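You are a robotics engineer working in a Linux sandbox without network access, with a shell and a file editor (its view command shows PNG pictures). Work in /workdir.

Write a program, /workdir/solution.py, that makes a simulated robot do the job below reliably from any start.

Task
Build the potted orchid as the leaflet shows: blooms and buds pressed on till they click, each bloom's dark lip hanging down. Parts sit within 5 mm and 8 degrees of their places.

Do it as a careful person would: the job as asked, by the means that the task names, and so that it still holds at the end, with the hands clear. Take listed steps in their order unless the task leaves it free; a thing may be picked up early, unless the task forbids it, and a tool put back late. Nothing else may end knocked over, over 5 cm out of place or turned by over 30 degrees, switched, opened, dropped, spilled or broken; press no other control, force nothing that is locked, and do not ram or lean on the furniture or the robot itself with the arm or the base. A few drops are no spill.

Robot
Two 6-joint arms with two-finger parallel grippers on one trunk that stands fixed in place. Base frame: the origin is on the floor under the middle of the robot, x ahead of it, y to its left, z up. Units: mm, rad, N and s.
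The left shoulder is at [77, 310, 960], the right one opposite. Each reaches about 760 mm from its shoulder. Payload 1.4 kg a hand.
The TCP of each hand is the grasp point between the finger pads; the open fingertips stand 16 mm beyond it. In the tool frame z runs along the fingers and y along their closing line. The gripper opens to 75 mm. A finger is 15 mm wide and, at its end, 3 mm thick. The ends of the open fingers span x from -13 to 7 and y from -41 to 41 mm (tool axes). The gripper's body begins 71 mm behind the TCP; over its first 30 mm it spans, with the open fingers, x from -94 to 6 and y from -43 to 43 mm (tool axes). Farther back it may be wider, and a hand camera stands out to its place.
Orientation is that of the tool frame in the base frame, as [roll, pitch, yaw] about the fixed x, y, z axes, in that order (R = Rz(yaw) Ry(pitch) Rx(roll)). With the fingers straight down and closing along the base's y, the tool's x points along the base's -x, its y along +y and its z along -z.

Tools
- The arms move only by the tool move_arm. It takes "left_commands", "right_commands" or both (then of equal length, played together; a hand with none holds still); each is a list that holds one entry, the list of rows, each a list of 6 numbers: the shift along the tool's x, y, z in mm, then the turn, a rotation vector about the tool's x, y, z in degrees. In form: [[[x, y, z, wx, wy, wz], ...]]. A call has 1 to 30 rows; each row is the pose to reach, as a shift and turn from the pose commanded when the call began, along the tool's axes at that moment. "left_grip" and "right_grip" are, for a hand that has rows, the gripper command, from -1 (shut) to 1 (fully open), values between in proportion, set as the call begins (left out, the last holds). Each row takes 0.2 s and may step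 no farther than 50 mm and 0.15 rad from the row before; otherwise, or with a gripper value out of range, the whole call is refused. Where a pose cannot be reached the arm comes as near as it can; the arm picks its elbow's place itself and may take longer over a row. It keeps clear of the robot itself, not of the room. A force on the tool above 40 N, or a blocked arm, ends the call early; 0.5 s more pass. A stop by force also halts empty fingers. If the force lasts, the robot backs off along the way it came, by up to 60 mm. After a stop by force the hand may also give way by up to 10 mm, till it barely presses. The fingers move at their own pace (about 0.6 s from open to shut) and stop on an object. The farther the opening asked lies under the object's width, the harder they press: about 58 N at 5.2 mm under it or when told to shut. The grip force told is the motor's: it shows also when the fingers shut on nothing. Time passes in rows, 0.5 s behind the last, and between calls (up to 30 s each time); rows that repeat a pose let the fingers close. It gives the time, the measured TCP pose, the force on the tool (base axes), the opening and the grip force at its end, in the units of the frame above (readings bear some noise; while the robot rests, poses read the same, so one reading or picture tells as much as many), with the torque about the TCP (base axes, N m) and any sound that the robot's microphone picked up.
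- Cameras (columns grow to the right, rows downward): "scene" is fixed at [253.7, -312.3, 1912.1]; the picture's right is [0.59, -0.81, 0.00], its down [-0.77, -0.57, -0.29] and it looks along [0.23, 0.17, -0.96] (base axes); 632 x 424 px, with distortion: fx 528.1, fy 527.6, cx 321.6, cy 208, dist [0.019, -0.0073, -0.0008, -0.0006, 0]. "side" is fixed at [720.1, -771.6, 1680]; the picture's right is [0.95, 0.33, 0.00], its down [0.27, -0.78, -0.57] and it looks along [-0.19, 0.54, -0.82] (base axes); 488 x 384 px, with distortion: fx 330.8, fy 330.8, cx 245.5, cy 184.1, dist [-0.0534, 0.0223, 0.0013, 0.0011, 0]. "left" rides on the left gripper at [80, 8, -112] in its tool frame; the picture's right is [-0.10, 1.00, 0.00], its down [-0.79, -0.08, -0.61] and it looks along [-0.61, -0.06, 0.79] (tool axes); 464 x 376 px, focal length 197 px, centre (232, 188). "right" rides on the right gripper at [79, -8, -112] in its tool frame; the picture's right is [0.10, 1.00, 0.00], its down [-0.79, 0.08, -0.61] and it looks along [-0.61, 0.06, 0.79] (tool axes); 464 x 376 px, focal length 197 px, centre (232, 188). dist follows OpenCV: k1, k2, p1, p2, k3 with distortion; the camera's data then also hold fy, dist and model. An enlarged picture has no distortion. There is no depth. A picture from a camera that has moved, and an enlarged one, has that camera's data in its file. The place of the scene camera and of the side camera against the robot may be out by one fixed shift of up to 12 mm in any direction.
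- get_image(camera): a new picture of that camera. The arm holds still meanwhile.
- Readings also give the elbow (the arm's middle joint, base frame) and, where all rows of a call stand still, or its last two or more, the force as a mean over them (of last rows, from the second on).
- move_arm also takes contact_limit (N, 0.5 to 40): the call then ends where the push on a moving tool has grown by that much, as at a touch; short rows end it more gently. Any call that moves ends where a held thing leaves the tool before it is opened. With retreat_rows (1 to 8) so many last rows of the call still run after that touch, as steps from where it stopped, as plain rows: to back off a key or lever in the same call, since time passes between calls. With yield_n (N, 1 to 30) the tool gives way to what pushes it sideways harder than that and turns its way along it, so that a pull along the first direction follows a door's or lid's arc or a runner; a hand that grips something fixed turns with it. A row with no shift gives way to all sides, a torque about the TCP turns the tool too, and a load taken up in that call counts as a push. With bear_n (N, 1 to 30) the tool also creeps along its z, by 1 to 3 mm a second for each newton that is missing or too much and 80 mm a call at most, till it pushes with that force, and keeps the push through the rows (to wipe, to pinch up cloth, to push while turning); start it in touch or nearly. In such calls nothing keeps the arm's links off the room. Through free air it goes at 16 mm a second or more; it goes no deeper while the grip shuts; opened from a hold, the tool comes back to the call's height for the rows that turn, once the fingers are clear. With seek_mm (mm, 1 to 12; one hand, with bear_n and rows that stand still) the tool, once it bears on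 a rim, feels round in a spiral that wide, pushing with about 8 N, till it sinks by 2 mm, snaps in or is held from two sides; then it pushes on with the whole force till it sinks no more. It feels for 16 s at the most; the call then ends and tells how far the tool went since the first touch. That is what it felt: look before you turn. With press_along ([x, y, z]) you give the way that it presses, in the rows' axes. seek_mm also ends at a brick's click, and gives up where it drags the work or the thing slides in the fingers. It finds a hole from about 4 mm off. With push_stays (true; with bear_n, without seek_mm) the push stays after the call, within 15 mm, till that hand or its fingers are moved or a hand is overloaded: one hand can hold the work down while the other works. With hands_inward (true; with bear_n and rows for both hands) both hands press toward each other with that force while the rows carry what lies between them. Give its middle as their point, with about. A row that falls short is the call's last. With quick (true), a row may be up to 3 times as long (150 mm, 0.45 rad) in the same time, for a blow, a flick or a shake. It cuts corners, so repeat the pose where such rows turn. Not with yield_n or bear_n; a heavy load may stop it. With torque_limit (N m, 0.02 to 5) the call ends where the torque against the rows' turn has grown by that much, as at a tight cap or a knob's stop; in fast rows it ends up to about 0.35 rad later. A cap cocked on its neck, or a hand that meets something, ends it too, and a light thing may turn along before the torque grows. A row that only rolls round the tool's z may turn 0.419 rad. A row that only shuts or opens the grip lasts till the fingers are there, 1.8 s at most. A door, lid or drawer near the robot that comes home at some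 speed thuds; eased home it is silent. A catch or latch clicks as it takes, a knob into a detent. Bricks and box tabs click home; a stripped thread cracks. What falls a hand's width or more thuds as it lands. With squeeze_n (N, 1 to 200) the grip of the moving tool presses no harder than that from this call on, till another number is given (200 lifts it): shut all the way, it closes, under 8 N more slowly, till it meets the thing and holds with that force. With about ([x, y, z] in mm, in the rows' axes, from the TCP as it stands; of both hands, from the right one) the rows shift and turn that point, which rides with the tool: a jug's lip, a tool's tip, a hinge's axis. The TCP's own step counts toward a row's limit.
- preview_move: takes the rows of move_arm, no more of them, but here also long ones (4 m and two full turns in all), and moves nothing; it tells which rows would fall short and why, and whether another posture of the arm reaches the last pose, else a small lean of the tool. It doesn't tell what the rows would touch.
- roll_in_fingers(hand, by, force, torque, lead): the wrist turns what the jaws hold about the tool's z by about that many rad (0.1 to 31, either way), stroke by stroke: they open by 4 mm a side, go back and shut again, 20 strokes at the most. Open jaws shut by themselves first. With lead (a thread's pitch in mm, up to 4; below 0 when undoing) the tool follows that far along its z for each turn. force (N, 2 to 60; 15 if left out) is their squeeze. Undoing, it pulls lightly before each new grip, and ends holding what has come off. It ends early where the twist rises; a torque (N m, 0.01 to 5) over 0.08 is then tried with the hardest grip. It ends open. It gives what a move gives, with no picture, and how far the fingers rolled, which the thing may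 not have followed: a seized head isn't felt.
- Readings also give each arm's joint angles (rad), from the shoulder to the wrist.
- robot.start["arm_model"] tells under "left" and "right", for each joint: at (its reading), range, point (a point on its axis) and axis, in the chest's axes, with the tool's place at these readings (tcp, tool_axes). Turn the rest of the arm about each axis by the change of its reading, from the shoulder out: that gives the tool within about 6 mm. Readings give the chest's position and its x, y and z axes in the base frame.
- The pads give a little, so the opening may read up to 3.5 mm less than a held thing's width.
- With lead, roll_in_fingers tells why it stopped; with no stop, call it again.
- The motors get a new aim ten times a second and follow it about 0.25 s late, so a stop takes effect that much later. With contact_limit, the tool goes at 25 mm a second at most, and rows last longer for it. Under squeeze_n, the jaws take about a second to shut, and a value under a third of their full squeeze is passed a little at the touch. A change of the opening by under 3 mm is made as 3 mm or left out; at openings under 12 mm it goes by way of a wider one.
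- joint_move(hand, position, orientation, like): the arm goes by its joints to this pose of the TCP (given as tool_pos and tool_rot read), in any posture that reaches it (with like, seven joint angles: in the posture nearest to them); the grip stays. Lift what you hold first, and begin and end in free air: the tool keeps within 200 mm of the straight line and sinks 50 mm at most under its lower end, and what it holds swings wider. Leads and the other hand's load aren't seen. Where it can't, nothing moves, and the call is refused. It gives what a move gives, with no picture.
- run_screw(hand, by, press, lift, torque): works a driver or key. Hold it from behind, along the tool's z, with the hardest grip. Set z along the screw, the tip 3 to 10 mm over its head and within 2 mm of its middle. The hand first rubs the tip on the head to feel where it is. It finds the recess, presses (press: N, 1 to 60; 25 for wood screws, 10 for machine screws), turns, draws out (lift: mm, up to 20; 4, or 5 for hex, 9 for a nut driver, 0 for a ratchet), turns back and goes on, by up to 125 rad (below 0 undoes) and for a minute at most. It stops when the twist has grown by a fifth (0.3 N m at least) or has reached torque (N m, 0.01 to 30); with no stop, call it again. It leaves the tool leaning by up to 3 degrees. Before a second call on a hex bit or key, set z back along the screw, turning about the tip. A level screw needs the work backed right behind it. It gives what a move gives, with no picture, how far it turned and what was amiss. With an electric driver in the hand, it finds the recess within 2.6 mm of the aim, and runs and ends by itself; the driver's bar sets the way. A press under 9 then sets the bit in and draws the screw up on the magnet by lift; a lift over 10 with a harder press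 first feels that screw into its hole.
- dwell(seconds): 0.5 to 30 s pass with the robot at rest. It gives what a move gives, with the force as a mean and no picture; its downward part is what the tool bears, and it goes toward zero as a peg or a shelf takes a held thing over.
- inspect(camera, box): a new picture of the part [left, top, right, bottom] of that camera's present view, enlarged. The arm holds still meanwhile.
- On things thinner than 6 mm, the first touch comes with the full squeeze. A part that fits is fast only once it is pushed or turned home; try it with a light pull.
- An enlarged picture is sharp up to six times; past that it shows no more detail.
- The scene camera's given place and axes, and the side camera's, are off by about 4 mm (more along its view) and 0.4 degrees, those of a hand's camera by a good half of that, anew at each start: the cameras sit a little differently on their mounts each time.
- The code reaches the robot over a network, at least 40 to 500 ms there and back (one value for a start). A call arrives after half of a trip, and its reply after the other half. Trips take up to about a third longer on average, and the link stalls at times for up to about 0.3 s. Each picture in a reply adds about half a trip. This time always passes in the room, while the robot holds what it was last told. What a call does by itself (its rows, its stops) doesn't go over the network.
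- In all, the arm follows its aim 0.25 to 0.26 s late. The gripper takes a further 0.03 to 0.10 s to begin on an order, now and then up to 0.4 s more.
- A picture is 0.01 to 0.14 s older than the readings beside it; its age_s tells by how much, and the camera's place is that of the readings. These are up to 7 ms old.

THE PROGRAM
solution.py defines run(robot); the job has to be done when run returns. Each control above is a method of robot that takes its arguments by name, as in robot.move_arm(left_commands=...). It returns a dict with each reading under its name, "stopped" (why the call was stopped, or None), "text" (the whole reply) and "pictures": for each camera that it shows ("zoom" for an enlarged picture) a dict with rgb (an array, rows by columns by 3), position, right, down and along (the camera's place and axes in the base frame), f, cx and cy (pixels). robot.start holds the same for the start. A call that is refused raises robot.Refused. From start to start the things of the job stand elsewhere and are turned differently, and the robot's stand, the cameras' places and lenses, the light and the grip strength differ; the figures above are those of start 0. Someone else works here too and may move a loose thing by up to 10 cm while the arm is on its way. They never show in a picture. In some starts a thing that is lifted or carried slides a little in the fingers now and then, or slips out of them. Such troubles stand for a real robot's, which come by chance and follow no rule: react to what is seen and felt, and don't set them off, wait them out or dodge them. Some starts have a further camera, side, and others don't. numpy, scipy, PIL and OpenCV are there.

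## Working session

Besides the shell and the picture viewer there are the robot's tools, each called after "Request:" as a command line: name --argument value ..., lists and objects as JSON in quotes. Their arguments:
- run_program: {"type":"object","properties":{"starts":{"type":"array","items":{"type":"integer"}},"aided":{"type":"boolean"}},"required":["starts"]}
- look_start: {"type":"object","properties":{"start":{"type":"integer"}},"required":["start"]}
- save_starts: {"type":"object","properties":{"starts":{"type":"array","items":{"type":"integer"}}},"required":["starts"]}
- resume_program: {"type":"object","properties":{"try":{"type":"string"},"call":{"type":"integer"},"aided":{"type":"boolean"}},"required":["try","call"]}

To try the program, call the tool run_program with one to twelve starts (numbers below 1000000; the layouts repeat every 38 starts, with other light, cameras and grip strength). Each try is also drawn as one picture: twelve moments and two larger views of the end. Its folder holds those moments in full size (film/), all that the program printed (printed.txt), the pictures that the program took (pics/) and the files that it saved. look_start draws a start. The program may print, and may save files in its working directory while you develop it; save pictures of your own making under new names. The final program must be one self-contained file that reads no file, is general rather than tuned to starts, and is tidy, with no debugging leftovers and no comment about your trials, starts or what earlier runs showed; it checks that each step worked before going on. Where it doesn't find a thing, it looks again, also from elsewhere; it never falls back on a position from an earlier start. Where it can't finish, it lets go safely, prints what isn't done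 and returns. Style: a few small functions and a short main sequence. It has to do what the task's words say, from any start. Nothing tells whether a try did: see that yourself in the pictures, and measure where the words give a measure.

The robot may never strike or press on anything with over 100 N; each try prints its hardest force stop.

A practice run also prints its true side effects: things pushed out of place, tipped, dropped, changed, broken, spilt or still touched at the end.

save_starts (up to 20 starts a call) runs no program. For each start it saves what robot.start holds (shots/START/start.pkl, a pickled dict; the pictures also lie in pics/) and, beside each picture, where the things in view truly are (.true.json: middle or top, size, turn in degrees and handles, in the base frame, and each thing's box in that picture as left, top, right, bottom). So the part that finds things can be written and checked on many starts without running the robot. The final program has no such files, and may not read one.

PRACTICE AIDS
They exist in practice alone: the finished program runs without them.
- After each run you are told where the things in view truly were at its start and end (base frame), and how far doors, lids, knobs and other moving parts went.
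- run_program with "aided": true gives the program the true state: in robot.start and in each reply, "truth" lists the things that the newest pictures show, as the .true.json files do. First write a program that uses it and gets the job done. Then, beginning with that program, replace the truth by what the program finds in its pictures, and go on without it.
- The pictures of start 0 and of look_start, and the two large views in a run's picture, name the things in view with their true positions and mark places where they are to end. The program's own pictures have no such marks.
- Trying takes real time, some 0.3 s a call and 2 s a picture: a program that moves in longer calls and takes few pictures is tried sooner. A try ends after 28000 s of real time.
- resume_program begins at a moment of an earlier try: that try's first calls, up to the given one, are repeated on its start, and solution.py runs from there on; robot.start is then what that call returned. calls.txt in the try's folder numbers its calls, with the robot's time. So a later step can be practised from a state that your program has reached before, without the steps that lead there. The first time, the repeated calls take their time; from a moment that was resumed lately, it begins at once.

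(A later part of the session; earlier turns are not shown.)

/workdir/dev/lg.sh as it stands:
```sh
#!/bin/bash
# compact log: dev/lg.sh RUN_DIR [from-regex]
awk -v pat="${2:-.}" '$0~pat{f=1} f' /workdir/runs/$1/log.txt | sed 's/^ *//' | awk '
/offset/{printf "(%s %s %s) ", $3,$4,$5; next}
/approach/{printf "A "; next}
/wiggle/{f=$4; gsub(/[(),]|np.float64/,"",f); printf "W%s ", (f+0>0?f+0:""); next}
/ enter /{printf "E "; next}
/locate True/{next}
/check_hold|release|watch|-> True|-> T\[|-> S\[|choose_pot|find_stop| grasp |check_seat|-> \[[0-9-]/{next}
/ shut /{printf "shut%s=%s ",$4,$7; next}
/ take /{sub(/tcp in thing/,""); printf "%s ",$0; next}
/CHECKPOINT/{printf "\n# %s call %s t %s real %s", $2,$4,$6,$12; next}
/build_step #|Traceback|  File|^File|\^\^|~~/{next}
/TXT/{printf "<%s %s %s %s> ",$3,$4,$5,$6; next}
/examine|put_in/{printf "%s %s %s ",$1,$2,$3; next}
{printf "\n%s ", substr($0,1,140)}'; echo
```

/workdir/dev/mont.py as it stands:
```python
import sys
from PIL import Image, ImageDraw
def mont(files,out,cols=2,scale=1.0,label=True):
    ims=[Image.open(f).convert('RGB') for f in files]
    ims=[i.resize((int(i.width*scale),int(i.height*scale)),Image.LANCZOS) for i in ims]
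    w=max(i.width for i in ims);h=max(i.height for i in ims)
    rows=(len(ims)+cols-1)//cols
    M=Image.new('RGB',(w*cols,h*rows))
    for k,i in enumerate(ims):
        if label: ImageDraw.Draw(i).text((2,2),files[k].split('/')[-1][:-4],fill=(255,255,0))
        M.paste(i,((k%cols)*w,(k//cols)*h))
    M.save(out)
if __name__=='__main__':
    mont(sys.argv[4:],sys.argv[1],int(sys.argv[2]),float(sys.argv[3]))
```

```bash
cd /workdir; cat dev/src/d_find.py | head -120; for s in 2 3; do echo "=== $s"; dev/lg.sh 026_start$s; done
```

```text
# ---------------------------------------------------------------- finding the things on the table

def leaning(*degrees):
    return [np.array([-np.sin(a), 0, np.cos(a)]) for a in np.radians(degrees)]


RESTS = {  # the ways in which a thing can lie: which of its own directions is up
    "long leaf": leaning(3, 10, 18, 28) + [(0, 0.98, 0.18), (0, -0.98, 0.18), (0.21, 0, -0.98)],
    "short leaf": leaning(3, 12, 27, 42) + [(0.08, 0.99, 0.13), (0.08, -0.99, 0.13), (0.55, 0, -0.83)],
    "bloom": [Z] + [(0.57 * np.cos(a), 0.57 * np.sin(a), 0.82) for a in np.radians(range(30, 360, 60))],
    "bud": [(0.985, 0, 0.17), Z], "tall spike": [Z, -Z], "short spike": [Z, -Z]}
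LAID = {"long leaf": leaning(18)[0], "short leaf": leaning(27)[0], **{kind: RESTS[kind][0] for kind in ("bloom", "bud", *STEMS)}}
COUNTS = {"pot": 1, "rack": 1, "board": 2, "pad": 2, "bloom": 11, "bud": 2, "long leaf": 2, "short leaf": 2, "tall spike": 1, "short spike": 1}
SEARCH = {  # for each colour: the least area of a patch (mm2), pixels per mm and step (degrees) of the search
    "soil": (2500, 0.5, 6), "wood": (3000, 0.25, 4), "petal": (250, 0.9, 15), "stem": (150, 0.4, 4), "leaf": (80, 0.5, 10), "bud": (80, 1.2, 20)}
FIXTURES = ("rack", "board", "pad")


class Thing:
    """Something with a pose. It moves with its parent, which is the part that it sits in or the arm that holds it."""

    def __init__(self, kind, local, parent=None):
        self.kind, self.model, self.local, self.parent = kind, MODELS[kind], local, parent

    @property
    def T(self):
        return self.parent.T @ self.local if self.parent else self.local

    @T.setter
    def T(self, T):
        self.local = inv(self.parent.T) @ T if self.parent else T

    def attach(self, parent):
        T, self.parent = self.T, parent
        self.T = T

    @property
    def loose(self):
        return self.kind in RESTS and self.parent is None

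    @property
    def middle(self):
        return apply(self.T, self.model.middle)

    @property
    def skin(self):
        return apply(self.T, self.model.skin(self.model.spacing))


def level(up, yaw=0.0):
    """The turn that brings a thing's own direction up to the vertical."""
    up = unit(up)
    return turn(Z, yaw) @ (turn(np.cross(up, Z), angle(up, Z)) if up[2] > -0.9999 else turn(Y, 180))


def ground(things, points, margin=0.0):
    """The height of the table, or of what lies flat on it, under points."""
    height = np.full(points.shape[:-1], TABLE)
    for thing in things:
        if thing.kind in FIXTURES:
            size, local = thing.model.vertices.max(0), apply(inv(thing.T), points)
            over = (np.abs(local[..., 0]) < size[0] + margin) & (np.abs(local[..., 1]) < size[1] + margin)
            height[over] = np.maximum(height[over], TABLE + size[2])
    return height


def settle(kind, T, things):
    """The pose lowered or raised until the thing rests on what is under it."""
    points = apply(T, MODELS[kind].vertices)
    if kind == "pot" or kind in FIXTURES:
        return shift(z=TABLE - T[2, 3]) @ T
    if "leaf" in kind and T[2, 2] > 0.995 and ground(things, T[None, :3, 3])[0] > TABLE + 14:
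        return shift(z=TABLE + 3 - T[2, 3]) @ T
    if "leaf" in kind:
        points = points[points[:, 2] < points[:, 2].min() + 4]
        return shift(z=ground(things, points).min() - points[:, 2].min()) @ T
    if "spike" in kind:
        return shift(z=ground(things, points).max() - points[:, 2].min()) @ T
    return shift(z=ground(things, T[None, :3, 3])[0] - points[:, 2].min()) @ T


def along_sight(view, kind, T, things):
    """The resting pose that looks the same from this camera."""
    for _ in range(3):
        middle = apply(T, MODELS[kind].middle)
        T = shift(*view.at_height(view.project(middle), apply(settle(kind, T, things), MODELS[kind].middle)[2]) - middle) @ T
    return T


def guesses(view, kinds, point, reach):
    """Resting poses near a point, best first, by how much of a colour their silhouettes explain."""
    colour = MODELS[kinds[0]].colours[0]
    density, step = SEARCH[colour][1:]
    radius = max(MODELS[k].radius for k in kinds) + 6
    wide, stencil = view.crop(point, radius + reach, density), view.crop(point, radius, density)
    evidence = np.where(wide.hidden, 0, 2 * wide.colour(colour) - 0.9).astype(np.float32)
    if colour == "wood":
        evidence[(evidence < 0) & ((np.ptp(wide.rgb, axis=2) > 0.2) | (wide.rgb.mean(2) > 1.4))] = 0
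    mark = {"soil": "slot", "petal": "lip"}.get(colour)
    marked = mark and np.where(wide.hidden, 0, 2 * wide.colour(mark) - 0.9).astype(np.float32)
    found = []
    for kind in kinds:
        model = MODELS[kind]
        for up in RESTS.get(kind, [Z]):
            best = (-np.inf,)
            for yaw in range(0, 360 if kind in RESTS else 180, step):
                T = shift(*point) @ level(up, yaw) @ shift(*-model.middle)
                mask = stencil.paint(model, T, colour).astype(np.float32)
                score = cv2.matchTemplate(evidence, mask - 0.35 * (grow(mask, 2) - mask), cv2.TM_CCORR)
                if mark:
                    score += 4 * cv2.matchTemplate(marked, stencil.paint(model, T, mark).astype(np.float32), cv2.TM_CCORR)
                if score.max() > best[0]:
                    pixel = np.unravel_index(score.argmax(), score.shape)[::-1] + stencil.project(point)
                    best = (score.max(), kind, shift(*wide.at_height(pixel, point[2]) - point) @ T)
            found.append(best)
    return sorted(found, key=lambda guess: -guess[0])


=== 2

[2|11] search 
# c_calibrate call 11 t 11 real 27
[11|11] calibrate 
# c_place_pot call 58 t 150 real 141
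[58|150] place_pot 
[58|150] drag_pot A A E shut40=61.8 
# c_make_room call 78 t 186 real 180
[78|186] make_room 
# c_build_step00 call 78 t 186 real 204[78|186] examine right A A A A A A A E shut35=0.0 
[94|233] TROUBLE the fingers missed a long leaf 
build_step: the fingers missed a long leaf 
[94|233] recover 
[94|233] search [116|255] examine right A A A A E shut35=0.0 
[132|284] TROUBLE the fingers missed a long leaf 
build_step: the fingers missed a long leaf 
[132|284] recover 
[132|284] search [155|310] examine right A A E shut35=0.0 
[171|339] TROUBLE the fingers missed a long leaf 
build_step: the fingers missed a long leaf 
[171|339] recover 
[171|339] search [194|367] examine right A E shut35=0.0 
[211|400] TROUBLE the fingers missed a long leaf 
build_step: the fingers missed a long leaf 
# c_build_step01 call 211 t 400 real 390[211|400] examine left A E shut35=20.5 
[227|433] TROUBLE the fingers missed a long leaf 
build_step: the fingers missed a long leaf 
[227|433] recover 
[227|433] search [249|457] examine left A E shut35=20.0 
[263|484] TROUBLE the fingers missed a long leaf 
build_step: the fingers missed a long leaf 
try: f(*a) 
attempt(cell, build_step, seat) 
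return _attempt2(cell,step,*details,**k) 
return _attempt(cell,step,*details,**k) 
recover(cell) 
if LIMIT['seen']>LIMIT['troubles']: raise RuntimeError('too many troubles') 
RuntimeError: too many troubles 
 
=== 3

[2|11] search 
# c_calibrate call 11 t 11 real 30
[11|11] calibrate 
# c_place_pot call 60 t 176 real 156
[60|176] place_pot 
[60|176] move_aside long leaf@[429 -84 768] S[ 507. -124.  794.] [pot@[507 -90 780],long leaf@[507   0 821]] [60|176] examine right A E shut35=20.9 
[72|213] TROUBLE the fingers missed a long leaf 
place_pot: the fingers missed a long leaf 
[72|213] recover 
[72|213] search 
[82|219] place_pot 
[82|219] move_aside long leaf@[429 -81 775] S[ 507. -124.  794.] [pot@[507 -90 780],long leaf@[507   0 821]] [82|219] examine right A E shut35=20.9 
[95|267] TROUBLE the fingers missed a long leaf 
place_pot: the fingers missed a long leaf 
[95|267] recover 
[95|267] search 
[105|273] place_pot 
[105|273] move_aside long leaf@[430 -83 767] S[ 507. -124.  794.] [pot@[507 -90 780],long leaf@[507   0 821]] [105|273] examine right A E shut35=20.2 
[118|320] TROUBLE the fingers missed a long leaf 
place_pot: the fingers missed a long leaf 
[118|320] recover 
[118|320] search 
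[128|326] place_pot 
[128|326] move_aside long leaf@[430 -82 768] S[ 507. -124.  794.] [pot@[507 -90 780],long leaf@[507   0 821]] [128|326] examine right A E shut35=21.8 
[140|374] TROUBLE the fingers missed a long leaf 
place_pot: the fingers missed a long leaf 
# c_make_room call 140 t 374 real 361
[140|374] make_room 
# c_build_step00 call 140 t 374 real 390
[140|374] move_aside long leaf@[429 -82 769] S[554. -68. 794.] [140|374] examine right A E shut35=17.1 [150|420] take right long leaf  [-4.3 -1.9 38.7] z [ 0.67  0.   -0.74] y [-0.  1. -0.] tilt 38 
[152|422] lay_down right T[ 380. -491.  740.] E 
[157|437] move_aside long leaf@[ 357 -549  751] S[554. -68. 794.] [157|437] examine right A E shut35=16.1 [168|466] take right long leaf  [-4.   2.2 39.2] z [ 0.67  0.   -0.74] y [0. 1. 0.] tilt 23 
[170|469] lay_down right T[ 355. -574.  740.] E 
[175|484] move_aside long leaf@[ 394 -528  749] S[554. -68. 794.] [175|484] examine right A E shut35=13.1 [185|506] take right long leaf  [-2.6 -0.6 38.5] z [-0.   -0.01 -1.  ] y [ 0.   -1.    0.01] tilt 19 
[187|509] lay_down right T[ 481. -154.  740.] E 
[193|523] move_aside long leaf@[469 -92 750] S[554. -68. 794.] [193|523] examine right A E shut35=13.0 [207|556] take right long leaf  [-3.7 -2.  40.2] z [ 0.87 -0.01 -0.5 ] y [ 0.    1.   -0.01] tilt 42 
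[209|559] lay_down right T[448. -79. 740.] E 
[216|578] move_aside long leaf@[ 482 -132  751] S[554. -68. 794.] [216|578] examine right A E shut35=13.1 [228|606] take right long leaf  [-2.5 -1.1 37.7] z [-0. -0. -1.] y [-0. -1.  0.] tilt 19 
[230|609] lay_down right T[ 357. -560.  740.] E 
[236|628] move_aside long leaf@[ 400 -516  749] S[554. -68. 794.] [236|628] examine right A E shut35=13.3 [246|651] take right long leaf  [-3.6  0.5 37.9] z [ 0.87  0.   -0.5 ] y [-0.  1.  0.] tilt 41 
[248|654] lay_down right T[ 483. -139.  740.] E 
[253|667] recover 
[253|667] search 
[263|674] move_aside long leaf@[471 -79 749] S[554. -68. 794.] [263|674] examine right A E shut35=13.1 [275|716] take right long leaf  [-3.5 -0.7 36.4] z [ 0.41  0.   -0.91] y [ 0. -1. -0.] tilt 6 
[277|719] lay_down right T[471. -89. 740.] E 
[283|735] move_aside long leaf@[ 501 -144  751] S[554. -68. 794.] [283|735] examine left A E shut35=13.1 [297|773] take left long leaf  [-6.   0.  38.4] z [ 0.95  0.   -0.31] y [-0.  1.  0.] tilt 53 
[299|776] lay_down left T[460. -80. 740.] E 
[306|788] move_aside long leaf@[ 489 -136  758] S[554. -68. 794.] [306|788] examine right A E shut35=13.1 [317|819] take right long leaf  [-1.9 -1.  35.4] z [ 0.1  -0.   -0.99] y [-0.01 -1.    0.  ] tilt 13 
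[319|821] lay_down right T[ 322. -578.  740.] E 
[325|841] move_aside long leaf@[ 365 -532  750] S[554. -68. 794.] [325|841] examine right A E shut35=13.2 [335|862] take right long leaf  [-1.4  1.8 38.8] z [-0.01 -0.   -1.  ] y [ 0. -1.  0.] tilt 19 
[337|865] lay_down right T[ 402. -486.  740.] E 
[343|881] move_aside long leaf@[ 374 -540  750] S[554. -68. 794.] [343|881] examine right A E shut35=13.0 [353|904] take right long leaf  [-1.8 -0.3 38.3] z [-0. -0. -1.] y [-0.01 -1.    0.  ] tilt 19 
[355|907] lay_down right T[446. -85. 740.] E 
[360|919] move_aside long leaf@[ 482 -136  751] S[554. -68. 794.] [360|919] examine left A E shut35=13.2 [373|956] take left long leaf  [-6.  -1.3 36.9] z [ 0.95  0.   -0.31] y [-0.    1.   -0.01] tilt 54 
[375|959] lay_down left T[457. -69. 740.] E 
try: f(*a) 
attempt(cell, build_step, seat) 
return _attempt2(cell,step,*details,**k) 
return _attempt(cell,step,*details,**k) 
recover(cell) 
if LIMIT['seen']>LIMIT['troubles']: raise RuntimeError('too many troubles') 
RuntimeError: too many troubles 
 
```

```bash
cd /workdir; for s in 6 7; do echo "=== $s"; dev/lg.sh 026_start$s; done
```

```text
=== 6

[2|11] search 
# c_calibrate call 11 t 11 real 30
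[11|11] calibrate 
# c_place_pot call 60 t 163 real 153
[60|162] place_pot 
[60|162] move_aside short leaf@[480 -23 749] S[472. -45. 794.] [60|162] examine right A E shut35=13.2 [74|204] take right short leaf  [-3.4  1.6 35.9] z [ 0.1   0.   -0.99] y [ 0. -1. -0.] tilt 22 
[76|206] lay_down right T[ 521. -566.  742.] <stopped in row 6> 
[77|209] TROUBLE the right arm was stopped: stopped in row 6 (right hand): the held thing left the tool; the commanded pose is now the measu 
place_pot: the right arm was stopped: stopped in row 6 (right hand): the held thing left the tool; the commanded pose is now the measured on 
[77|209] recover 
[78|209] locate False short leaf 0.03 [-0.  0.  0.  0. -0. -0.] 
[79|211] TROUBLE a short leaf isn't in the hand 
[79|211] search 
[90|220] place_pot 
[90|220] drag_pot A A E shut40=61.9 
# c_make_room call 113 t 278 real 278
[113|278] make_room 
[113|278] move_aside bloom@[530  49 750] S[ 547. -198.  948.] [113|278] examine left A E shut20=42.8 [126|323] take left bloom  [-1.1 -2.7 21.4] z [-0.49  0.08 -0.87] y [-0.17 -0.99  0.01] tilt 30 
[128|326] lay_down left T[420. 498. 740.] E 
# c_build_step00 call 136 t 345 real 373[136|345] examine right A E shut35=15.9 [147|393] take right long leaf  [-5.4  0.4 40.5] z [ 0.59  0.   -0.81] y [-0.  1.  0.] tilt 33 [149|396] put_in right (3.3 38.7 4.5deg) A (3.9 26.3 1.6deg) A (0.1 22.6 0.6deg) W (2.6 27.1 1.3deg) W4 (4.3 22.3 1.3deg) A (1.6 25.5 1.3deg) A (1.4 24.1 1.4deg) W (3.1 22.4 1.0deg) A (3.3 25.6 0.3deg) A (1.1 24.9 0.4deg) W (0.6 23.3 0.8deg) W4 (0.7 19.8 1.1deg) W8 (0.9 19.8 1.2deg) A (2.3 23.3 4.6deg) A (3.4 23.3 1.0deg) A (1.1 23.0 0.8deg) W (5.0 24.4 1.7deg) A (0.7 24.3 1.6deg) A (2.6 22.9 1.5deg) W (5.5 25.9 2.5deg) A (2.1 24.4 1.6deg) W (4.3 22.0 1.4deg) W4 (4.1 22.4 1.0deg) W8 (5.3 22.7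 2.8deg) A (3.3 22.7 1.4deg) A (1.7 25.4 0.2deg) W (3.5 23.5 1.3deg) W4 (3.6 23.6 0.2deg) W8 (3.4 23.5 2.0deg) A (3.4 23.3 0.9deg) A (1.5 24.8 0.2deg) 
[281|621] TROUBLE the long leaf doesn't go in 
build_step: the long leaf doesn't go in 
[281|621] recover 
[282|621] lay_down right T[358.  58. 748.] E A 
[290|643] search [301|653] examine right A E shut35=14.8 [313|689] take right long leaf  [-4.7 -3.3 38. ] z [ 0.66 -0.01 -0.75] y [-0.01  1.   -0.03] tilt 22 [315|692] put_in right (17.1 32.4 4.4deg) A (13.0 22.2 2.5deg) A (21.5 22.4 2.4deg) A (22.4 22.6 2.4deg) A (20.9 22.4 2.7deg) A (23.0 22.5 2.2deg) A (22.3 22.2 1.6deg) A (21.0 22.9 2.1deg) A (29.5 26.4 9.4deg) A (30.6 26.8 3.4deg) A 
[369|782] locate False pot 0.65 [-0.5  1.1  0.  -0.1  0.   0. ] long leaf 0.62 [-0.  0.  0.  0.  0. -0.] (22.1 21.5 1.3deg) 
[370|786] TROUBLE the long leaf or the pot isn't seen at the seat 
build_step: the long leaf or the pot isn't seen at the seat 
[370|786] recover 
[371|786] lay_down right T[327.  52. 745.] E A 
[380|808] search A 
[402|837] move_aside long leaf@[384 -87 749] S[608. -33. 794.] [402|837] examine right A A E shut35=0.0 
[418|875] TROUBLE the fingers missed a long leaf 
build_step: the fingers missed a long leaf 
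[418|875] recover 
[418|875] search A 
[430|885] move_aside long leaf@[378 -88 749] S[608. -33. 794.] [430|885] examine right A A A A A A A A E shut35=0.0 
[446|918] TROUBLE the fingers missed a long leaf 
build_step: the fingers missed a long leaf 
# c_build_step01 call 446 t 918 real 952
[446|918] move_aside long leaf@[375 -91 750] S[ 611. -101.  794.] [446|918] examine right A A A 
[452|925] TROUBLE the right arm has no free way 
build_step: the right arm has no free way 
try: f(*a) 
attempt(cell, build_step, seat) 
return _attempt2(cell,step,*details,**k) 
return _attempt(cell,step,*details,**k) 
recover(cell) 
if LIMIT['seen']>LIMIT['troubles']: raise RuntimeError('too many troubles') 
RuntimeError: too many troubles 
 
=== 7

[2|9] search 
# c_calibrate call 11 t 9 real 28
[11|9] calibrate 
# c_place_pot call 62 t 173 real 157
[62|173] place_pot 
[62|173] move_aside bloom@[ 465 -109  750] S[ 498. -227.  946.] [62|173] examine right A E shut20=42.1 [72|214] take right bloom  [ 2.8  3.3 21.3] z [-0.47  0.18 -0.87] y [-0.34 -0.94 -0.  ] tilt 30 
[74|217] lay_down right T[422. 101. 740.] E 
[80|230] drag_pot A A E shut40=50.0 
# c_make_room call 114 t 298 real 284
[114|297] make_room 
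[114|297] move_aside bloom@[487   1 750] S[ 496. -222.  947.] [114|297] examine left A E shut20=42.1 [124|330] take left bloom  [ 2.3  2.4 18. ] z [-0.    0.01 -1.  ] y [0.35 0.94 0.  ] tilt 0 
[126|333] lay_down left T[488. 209. 740.] E 
# c_build_step00 call 132 t 350 real 369[132|350] examine right A E shut35=17.3 [142|395] take right long leaf  [-4.7 -1.9 36.3] z [ 0.95 -0.   -0.31] y [ 0.  1. -0.] tilt 50 [144|398] put_in right (2.0 43.2 3.4deg) A (1.5 24.0 0.8deg) A (0.1 25.9 0.9deg) W (0.5 19.6 0.7deg) W4 (0.5 19.3 1.1deg) W8 (0.6 17.7 1.0deg) A (3.4 25.4 0.5deg) A (1.9 24.4 0.5deg) A (0.4 24.9 0.3deg) W (0.4 19.5 1.0deg) W4 
[191|487] locate False pot 0.27 [-0.  0.  0. -0. -0.  0.] long leaf 0.85 [ 0.4 -0.5  0.4 -0.9  0.2  0.4] (0.7 6.5 1.7deg) 
[192|491] TROUBLE the long leaf or the pot isn't seen at the seat 
build_step: the long leaf or the pot isn't seen at the seat 
[192|491] recover 
[193|491] lay_down right T[279. -20. 742.] E 
[199|510] search [220|536] examine right A E shut35=17.6 [230|561] take right long leaf  [-4.8 -0.5 38.2] z [ 0.95 -0.   -0.31] y [ 0.    1.   -0.01] tilt 50 [232|563] put_in right (3.2 44.4 3.6deg) A (1.9 27.2 0.9deg) A (0.5 24.7 1.2deg) W (0.6 18.9 0.6deg) W4 (0.8 18.9 0.2deg) W8 
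[255|605] locate False pot 0.21 [ 0.  0.  0. -0. -0.  0.] long leaf 0.87 [ 1.9 -0.6  1.2 -0.4 -0.5  0.3] (1.3 0.2 1.5deg) 
[256|610] TROUBLE the long leaf or the pot isn't seen at the seat 
build_step: the long leaf or the pot isn't seen at the seat 
[256|610] recover 
[257|610] lay_down right T[276. -22. 742.] E 
[263|629] search [284|654] examine right A E shut35=16.6 [295|682] take right long leaf  [-5.7 -1.3 36.3] z [ 0.95  0.   -0.31] y [-0.  1. -0.] tilt 50 [297|685] put_in right (1.1 44.3 3.4deg) A (1.1 26.8 1.3deg) W (0.8 19.8 0.2deg) W4 (0.7 19.1 0.9deg) W8 (0.8 17.9 1.0deg) A (1.0 25.3 0.6deg) W (3.0 22.6 1.3deg) W4 (2.9 22.4 1.5deg) W8 (2.6 22.5 0.4deg) A (1.4 25.5 0.8deg) W (2.8 24.5 0.8deg) W4 
[343|769] locate False pot 0.25 [ 0.  0.  0.  0. -0.  0.] long leaf 0.84 [ 0.3  0.2  0.1 -0.1 -0.7  0.7] (1.0 12.9 0.4deg) 
[344|773] TROUBLE the long leaf or the pot isn't seen at the seat 
build_step: the long leaf or the pot isn't seen at the seat 
[344|773] recover 
[345|773] lay_down right T[274. -21. 742.] E 
[351|792] search [361|799] examine right A E shut35=16.6 [373|838] take right long leaf  [-4.8  0.2 37.5] z [ 0.95 -0.01 -0.3 ] y [ 0.    1.   -0.01] tilt 55 [375|841] put_in right (4.0 45.2 3.1deg) A (2.3 22.6 1.7deg) A (1.5 22.3 1.0deg) W (0.3 18.8 0.4deg) W4 
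[396|881] locate False pot 0.34 [-0.  0.  0. -0.  0. -0.] long leaf 0.86 [ 0.6 -0.1  0.4 -0.  -0.6  0.1] (0.5 8.3 0.9deg) 
[397|885] TROUBLE the long leaf or the pot isn't seen at the seat 
build_step: the long leaf or the pot isn't seen at the seat 
# c_build_step01 call 397 t 886 real 875
[397|885] recover 
[398|885] lay_down right T[274. -22. 743.] E 
[404|904] search 
[425|930] move_aside long leaf@[280  36 749] S[ 504. -121.  794.] [425|930] examine left A E shut35=13.0 [438|969] take left long leaf  [-3.9 -0.6 37.7] z [ 0.5  -0.   -0.86] y [-0. -1. -0.] tilt 12 
[440|971] lay_down left T[492. 107. 740.] E [446|988] examine left A E shut35=13.0 [456|1009] take left long leaf  [-3.   0.6 36.2] z [ 0.95  0.   -0.3 ] y [-0.  1. -0.] tilt 54 [458|1012] put_in left (6.6 45.3 6.6deg) A (1.1 24.1 2.2deg) W (0.5 18.6 1.2deg) W4 
[473|1043] locate False pot 0.00 [ 0.  0.  0.  0. -0. -0.] long leaf 0.79 [-0.2  1.   1.8  1.  -0.3 -0.4] (1.3 3.3 1.3deg) 
[474|1047] TROUBLE the long leaf or the pot isn't seen at the seat 
build_step: the long leaf or the pot isn't seen at the seat 
try: f(*a) 
attempt(cell, build_step, seat) 
return _attempt2(cell,step,*details,**k) 
return _attempt(cell,step,*details,**k) 
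recover(cell) 
if LIMIT['seen']>LIMIT['troubles']: raise RuntimeError('too many troubles') 
RuntimeError: too many troubles 
 
```

```bash
cd /workdir/runs/026_start7; ls f*.jpg | tr '\n' ' ' | head -c 1500; echo; awk '/\[144\|/{f=1} f' log.txt | head -70
```

```text
f0066.jpg f0074.jpg f0076.jpg f0086.jpg f0090.jpg f0101.jpg f0103.jpg f0105.jpg f0107.jpg f0109.jpg f0114.jpg f0118.jpg f0126.jpg f0129.jpg f0136.jpg f0144.jpg f0150.jpg f0155.jpg f0158.jpg f0161.jpg f0165.jpg f0169.jpg f0174.jpg f0179.jpg f0184.jpg f0187.jpg f0191.jpg f0193.jpg f0196.jpg f0224.jpg f0232.jpg f0236.jpg f0241.jpg f0244.jpg f0247.jpg f0251.jpg f0255.jpg f0257.jpg f0260.jpg f0288.jpg f0297.jpg f0301.jpg f0305.jpg f0308.jpg f0312.jpg f0316.jpg f0321.jpg f0324.jpg f0328.jpg f0332.jpg f0336.jpg f0339.jpg f0343.jpg f0345.jpg f0348.jpg f0365.jpg f0375.jpg f0379.jpg f0384.jpg f0389.jpg f0392.jpg f0396.jpg f0398.jpg f0401.jpg f0430.jpg f0440.jpg f0443.jpg f0450.jpg f0458.jpg f0462.jpg f0466.jpg f0469.jpg f0473.jpg 
  [144|398] locate True long leaf 0.70 [ 0.1  1.6 -0.4  2.5  0.9  0.4]
 [144|398] put_in right #0 long leaf
  [147|411] watch left 0.6
   [148|417] -> True cpu 0.3
  [150|417] locate True pot 0.66 [ 1.3  1.3 -0.9  0.3 -0.   0.5] long leaf 0.71 [ 1.8  1.1  0.2  3.1 -1.8  0.2]
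  [150|417]    offset 2.0 43.2 3.4deg [ 0.7  1.8 43.2  3.1 -1.3 -0.3]
  [153|426] approach right  miss [-0.6 -0.9 -2. ] 0.3deg F [0.3, -1.6, 4.1]
  [155|426] locate True pot 0.46 [-0.6 -0.2 -1.6  0.1  0.1 -0.1] long leaf 0.34 [-0.7  0.3 -0.4  0.1  0.8  0.1]
  [155|426]    offset 1.5 24.0 0.8deg [-1.5  0.3 24.  -0.1  0.8  0.2]
  [156|429] approach right  miss [0.2 0.1 1.6] 0.1deg F [0.7, -1.8, 3.3]
  [158|429] locate True pot 0.29 [-0.1  0.2 -0.5  0.1  0.   0.1] long leaf 0.28 [-0.4  0.2 -0.4  0.4 -0.6  0.4]
  [158|429]    offset 0.1 25.9 0.9deg [-0.   0.1 25.9  0.5 -0.7  0.2]
  [159|435] wiggle right (0.0,) miss [ 0.7 -1.3  2. ] 0.3deg F [-7.3, -1.5, 3.3]
  [161|435] locate True pot 0.42 [ 0.3 -0.4  0.5  0.   0.  -0.1] long leaf 0.70 [ 0.5  0.4  0.2  0.6  0.4 -0.1]
  [161|435]    offset 0.5 19.6 0.7deg [-0.4  0.3 19.6  0.7 -0.1  0.1]
  [163|442] wiggle right (4.0,) miss [0.3 0.3 4.4] 0.8deg F [-4.2, 0.1, 1.0]
  [165|442] locate True pot 0.42 [ 0.2  0.4  0.4  0.  -0.   0.1] long leaf 0.74 [-0.5  0.  -0.   0.3  0.3 -0. ]
  [165|442]    offset 0.5 19.3 1.1deg [-0.4  0.3 19.3  1.  -0.3  0.3]
  [167|449] wiggle right (8.0,) miss [ 0.  -0.1  2.3] 0.8deg F [-3.1, -0.5, 1.0]
  [169|449] locate True pot 0.44 [ 0.2  0.2  0.1  0.  -0.  -0. ] long leaf 0.81 [-0.6  0.2 -0.1  0.4  0.1 -0.5]
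  [169|449]    offset 0.6 17.7 1.0deg [-0.6  0.2 17.7  0.6 -0.8 -0. ]
  [172|458] approach right  miss [-0.7  2.5 -0.2] 0.1deg F [0.5, -2.4, 3.7]
  [174|458] locate True pot 0.36 [-0.9 -0.  -0.7  0.   0.1  0. ] long leaf 0.27 [ 0.5  0.7  0.2  0.1 -0.1  0.1]
  [174|458]    offset 3.4 25.4 0.5deg [ 3.3  1.  25.4  0.2 -0.4  0.1]
  [177|466] approach right  miss [-0.3 -1.7 -0.1] 0.3deg F [1.8, -0.9, 2.7]
  [179|466] locate True pot 0.31 [-0.   0.1 -0.2  0.   0.   0.1] long leaf 0.29 [-0.2  0.2 -0.   0.2  0.2 -0.3]
  [179|466]    offset 1.9 24.4 0.5deg [-1.7  0.9 24.4  0.4  0.1 -0.3]
  [182|474] approach right  miss [ 1.  -0.9  1.4] 0.5deg F [1.5, -1.6, 3.3]
  [184|474] locate True pot 0.47 [ 0.3 -0.3  0.9  0.  -0.  -0. ] long leaf 0.63 [0.4 0.2 0.3 0.3 0.4 0.4]
  [184|474]    offset 0.4 24.9 0.3deg [ 0.3 -0.3 24.9 -0.   0.   0.3]
  [185|480] wiggle right (0.0,) miss [ 0.4 -0.5  1.4] 0.3deg F [-0.3, -0.7, 4.7]
  [187|480] locate True pot 0.40 [ 0.1  0.4 -0.1 -0.  -0.   0. ] long leaf 0.71 [ 0.5 -0.3 -0.1  0.2 -0.4  0.5]
  [187|480]    offset 0.4 19.5 1.0deg [ 0.  -0.4 19.5  0.5 -0.8  0.3]
  [189|487] wiggle right (4.0,) miss [ 0.1 -0.1 -9.2] 1.6deg F [1.9, -0.2, 1.0]
  [191|487] locate False pot 0.27 [-0.  0.  0. -0. -0.  0.] long leaf 0.85 [ 0.4 -0.5  0.4 -0.9  0.2  0.4]
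  [191|487]    offset 0.7 6.5 1.7deg [-0.2 -0.7  6.5 -0.9  1.5 -0.1]
  [192|491] TROUBLE the long leaf or the pot isn't seen at the seat
build_step: the long leaf or the pot isn't seen at the seat
[192|491] recover
 [192|491] check_hold right
  [193|491] locate True long leaf 0.76 [-0.5  0.3  0.9 -1.   1.6 -0.1]
 [193|491] lay_down right T[279. -20. 742.]
  [195|502] check_hold right
   [196|502] locate True long leaf 0.80 [ 0.5  0.   0.2 -0.5  0.1  5.2]
  [197|506] enter right  miss [-2.5 -1.5 -1.2] 0.8deg F [2.3, -0.7, 5.3]
  [197|506] release right
 [199|510] search
[220|536] build_step #0 long leaf
 [220|536] examine right long leaf@[281  39 749] T[279. -17. 778.]
  [224|549] locate True long leaf 0.60 [ 0.7  2.4  1.9  1.9  3.4 -1.9]
 [224|549] grasp right long leaf@[282  40 747] 47
  [227|556] approach right  miss [ 1.  -0.5  1.1] 0.3deg F [-3.4, -5.0, 3.6]
  [228|558] enter right  miss [-0.3  1.2  0.7] 0.3deg F [-2.9, -4.7, 3.8]
  [230|561] shut right 35 N width 17.6
  [230|561] take right long leaf tcp in thing [-4.8 -0.5 38.2] z [ 0.95 -0.   -0.31] y [ 0.    1.   -0.01] tilt 50
 [231|563] check_hold right
  [232|563] locate True long leaf 0.79 [-0.3 -0.1 -0.3  0.5  1.2  1.8]
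 [232|563] put_in right #0 long leaf
  [233|569] watch left 0.6
   [234|574] -> True cpu 0.3
  [236|574] locate True pot 0.71 [-0.2  1.  -0.3  0.2  0.1  0.5] long leaf 0.72 [ 2.1  0.7  0.1  2.3 -2.6 -1.4]
  [236|574]    offset 3.2 44.4 3.6deg [ 3.2 -0.1 44.4  1.8 -2.5 -1.9]
  [239|582] approach right  miss [1.7 0.6 1.5] 0.2deg F [0.8, -0.7, 2.7]
  [241|582] locate True pot 0.48 [-0.8  0.1 -1.7  0.   0.1 -0.1] long leaf 0.32 [-0.7  0.1 -0.4  0.1  1.1 -0.4]
  [241|582]    offset 1.9 27.2 0.9deg [-0.3 -1.9 27.2  0.   0.8 -0.3]
  [242|585] approach right  miss [0.4 0.1 0.6] 0.1deg F [1.0, -1.9, 3.6]
  [244|585] locate True pot 0.28 [-0.   0.1 -0.2  0.   0.   0.1] long leaf 0.30 [ 0.1  0.2 -0.6  0.3 -0.9  0.7]
  [244|585]    offset 0.5 24.7 1.2deg [ 0.3 -0.4 24.7  0.3 -1.   0.5]
  [245|591] wiggle right (0.0,) miss [ 0.7 -1.4  1.6] 0.5deg F [-7.0, -0.5, 1.4]
  [247|591] locate True pot 0.47 [ 0.3 -0.3  0.8 -0.  -0.  -0. ] long leaf 0.70 [0.5 0.5 0.1 0.3 0.  0.1]
```

```bash
cd /workdir/runs/026_start7; python /workdir/dev/mont.py /tmp/m.png 2 0.9 f0150.jpg f0158.jpg f0169.jpg f0191.jpg
```

```text
(no output)
```

View /tmp/m.png

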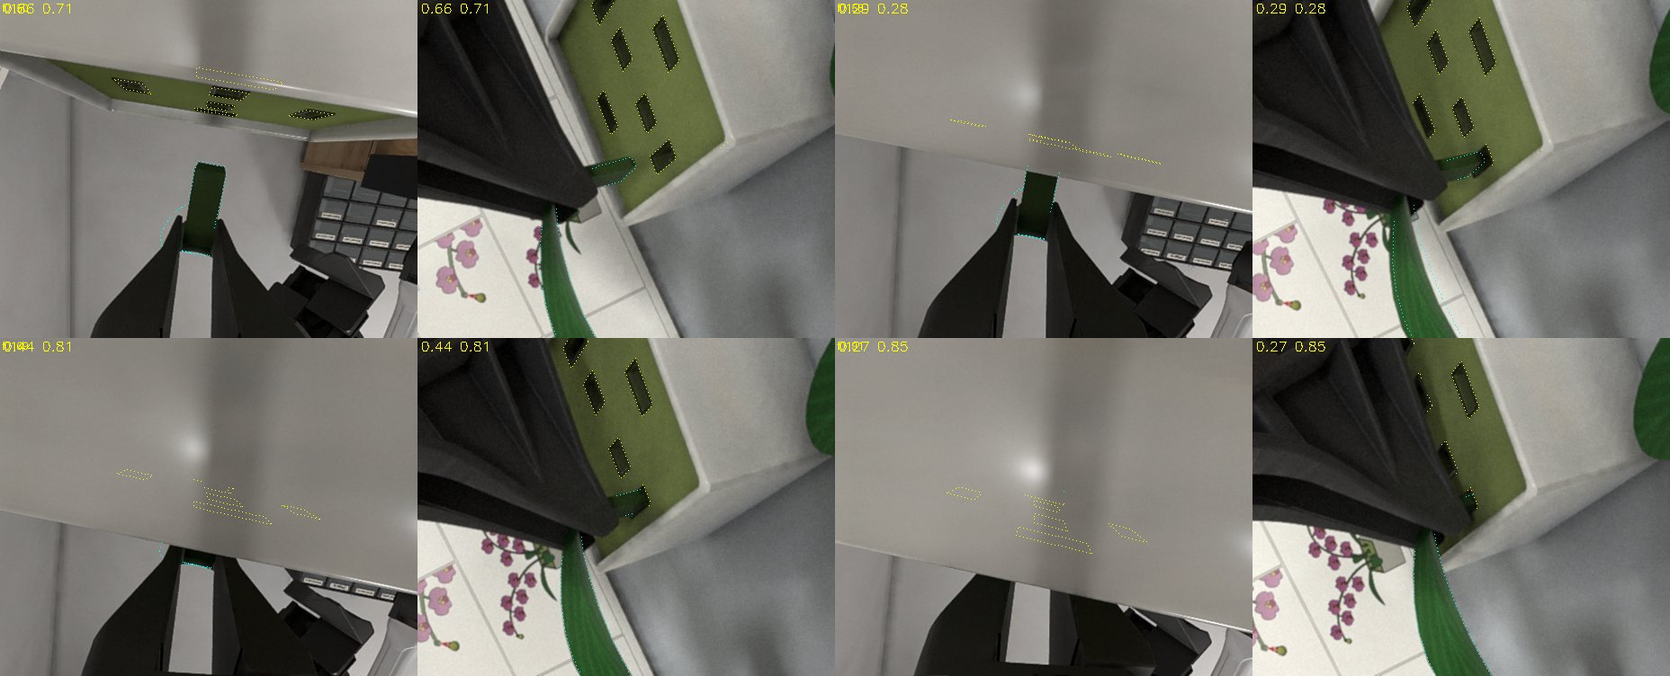

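```bash
cd /workdir/runs/026_start2; awk '/\[78\|/{f=1} f' log.txt | head -28; awk '/\[211\|/{f=1} f' log.txt | head -16; ls f*.jpg | tr '\n' ' '; ls film pics | head -40
```

```text
  [78|186] locate True pot 0.93 [ 0.7 -3.   1.1  0.2  0.  -1.2]
CHECKPOINT c_make_room call 78 t 186 pics 34 cpu 33 real 180
[78|186] make_room
CHECKPOINT c_build_step00 call 78 t 186 pics 34 cpu 58 real 204
[78|186] build_step #0 long leaf
 [78|186] examine right long leaf@[385  88 768] T[327.  89. 780.]
  [82|217] locate True long leaf 0.78 [-0.8  4.   3.7  0.6 -0.3  0. ]
 [82|217] grasp right long leaf@[384  92 772] 217
  [85] TXT right hand out of reach, approached as far as the arm can: row 8 (row 8: the arm would meet the robot's body; short by 6.0 mm and 0.0 rad)
  [86] TXT right hand out of reach, approached as far as the arm can: row 8 (row 8: the arm would meet the robot's body; short by 5.0 mm and 0.0 rad)
  [87] TXT right hand out of reach, approached as far as the arm can: row 7 (row 7: the arm would meet the robot's body; short by 5.0 mm and 0.0 rad)
  [87|226] approach right  miss [-2.2 -1.   1.7] 0.3deg F [0.1, 1.9, 2.5]
  [88] TXT right hand out of reach, approached as far as the arm can: row 1 (row 1: the arm would meet the robot's body; short by 4.0 mm and 0.0 rad)
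  [89] TXT right hand out of reach, approached as far as the arm can: row 1 (row 1: the arm would meet the robot's body; short by 4.0 mm and 0.0 rad)
  [90] TXT right hand out of reach, approached as far as the arm can: row 1 (row 1: the arm would meet the robot's body; short by 4.0 mm and 0.0 rad)
  [90|228] enter right  miss [-11.   -0.9  19.3] 0.3deg F [0.4, 2.1, 2.0]
  [92|230] shut right 35 N width 0.0
  [94|233] TROUBLE the fingers missed a long leaf
build_step: the fingers missed a long leaf
[94|233] recover
 [94|233] search
[116|255] build_step #0 long leaf
 [116|255] examine right long leaf@[385  88 768] T[325.  89. 784.]
  [120|265] locate True long leaf 0.83 [ 0.2  4.4  3.2  0.3 -0.4 -0.2]
 [120|265] grasp right long leaf@[385  92 771] 217
  [125|275] approach right  miss [ -3.9 -11.1  12.5] 1.8deg F [-0.3, 0.2, 2.0]
  [126] TXT right hand out of reach, approached as far as the arm can: row 6 (row 6: the arm would meet the robot's body; short by 4.0 mm and 0.0 rad)
  [127] TXT right hand out of reach, approached as far as the arm can: row 1 (row 1: the arm would meet the robot's body; short by 4.0 mm and 0.0 rad)
  [211|400] TROUBLE the fingers missed a long leaf
build_step: the fingers missed a long leaf
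CHECKPOINT c_build_step01 call 211 t 400 pics 96 cpu 84 real 390
[211|400] build_step #1 long leaf
 [211|400] examine left long leaf@[385  93 772] T[327.  94. 785.]
  [217|416] locate True long leaf 0.86 [-0.2 -3.9 -4.1 -1.1 -0.2 -0.7]
 [217|416] grasp left long leaf@[384  89 769] 217
  [222|426] approach left  miss [-1.8 -0.7 -0.1] 0.4deg F [-5.4, 2.9, 1.3]
  [223|428] enter left  miss [0.3 0.6 1. ] 0.2deg F [-5.7, 3.3, 1.2]
  [225|429] shut left 35 N width 20.5
  [227|433] TROUBLE the fingers missed a long leaf
build_step: the fingers missed a long leaf
[227|433] recover
 [227|433] search
[249|457] build_step #1 long leaf
 [249|457] examine left long leaf@[386  89 768] T[328.  91. 781.]
f0062.jpg f0064.jpg f0072.jpg f0074.jpg f0078.jpg f0082.jpg f0120.jpg f0159.jpg f0199.jpg f0217.jpg f0253.jpg film:
00_0s.png
01_25s.png
02_58s.png
03_84s.png
04_107s.png
05_130s.png
06_170s.png
07_226s.png
08_288s.png
09_343s.png
10_426s.png
11_485s.png

pics:
000_left.json
000_left.png
000_right.json
000_right.png
000_scene.json
000_scene.png
000_side.json
000_side.png
005_zoom.json
005_zoom.png
006_zoom.json
006_zoom.png
007_zoom.json
007_zoom.png
008_zoom.json
008_zoom.png
009_zoom.json
009_zoom.png
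010_zoom.json
010_zoom.png
011_zoom.json
011_zoom.png
012_zoom.json
012_zoom.png
013_zoom.json
```

```bash
cd /workdir/runs/026_start2; python /workdir/dev/mont.py /tmp/m.png 2 1.0 f0082.jpg f0217.jpg film/07_226s.png film/10_426s.png
```

```text
(no output)
```

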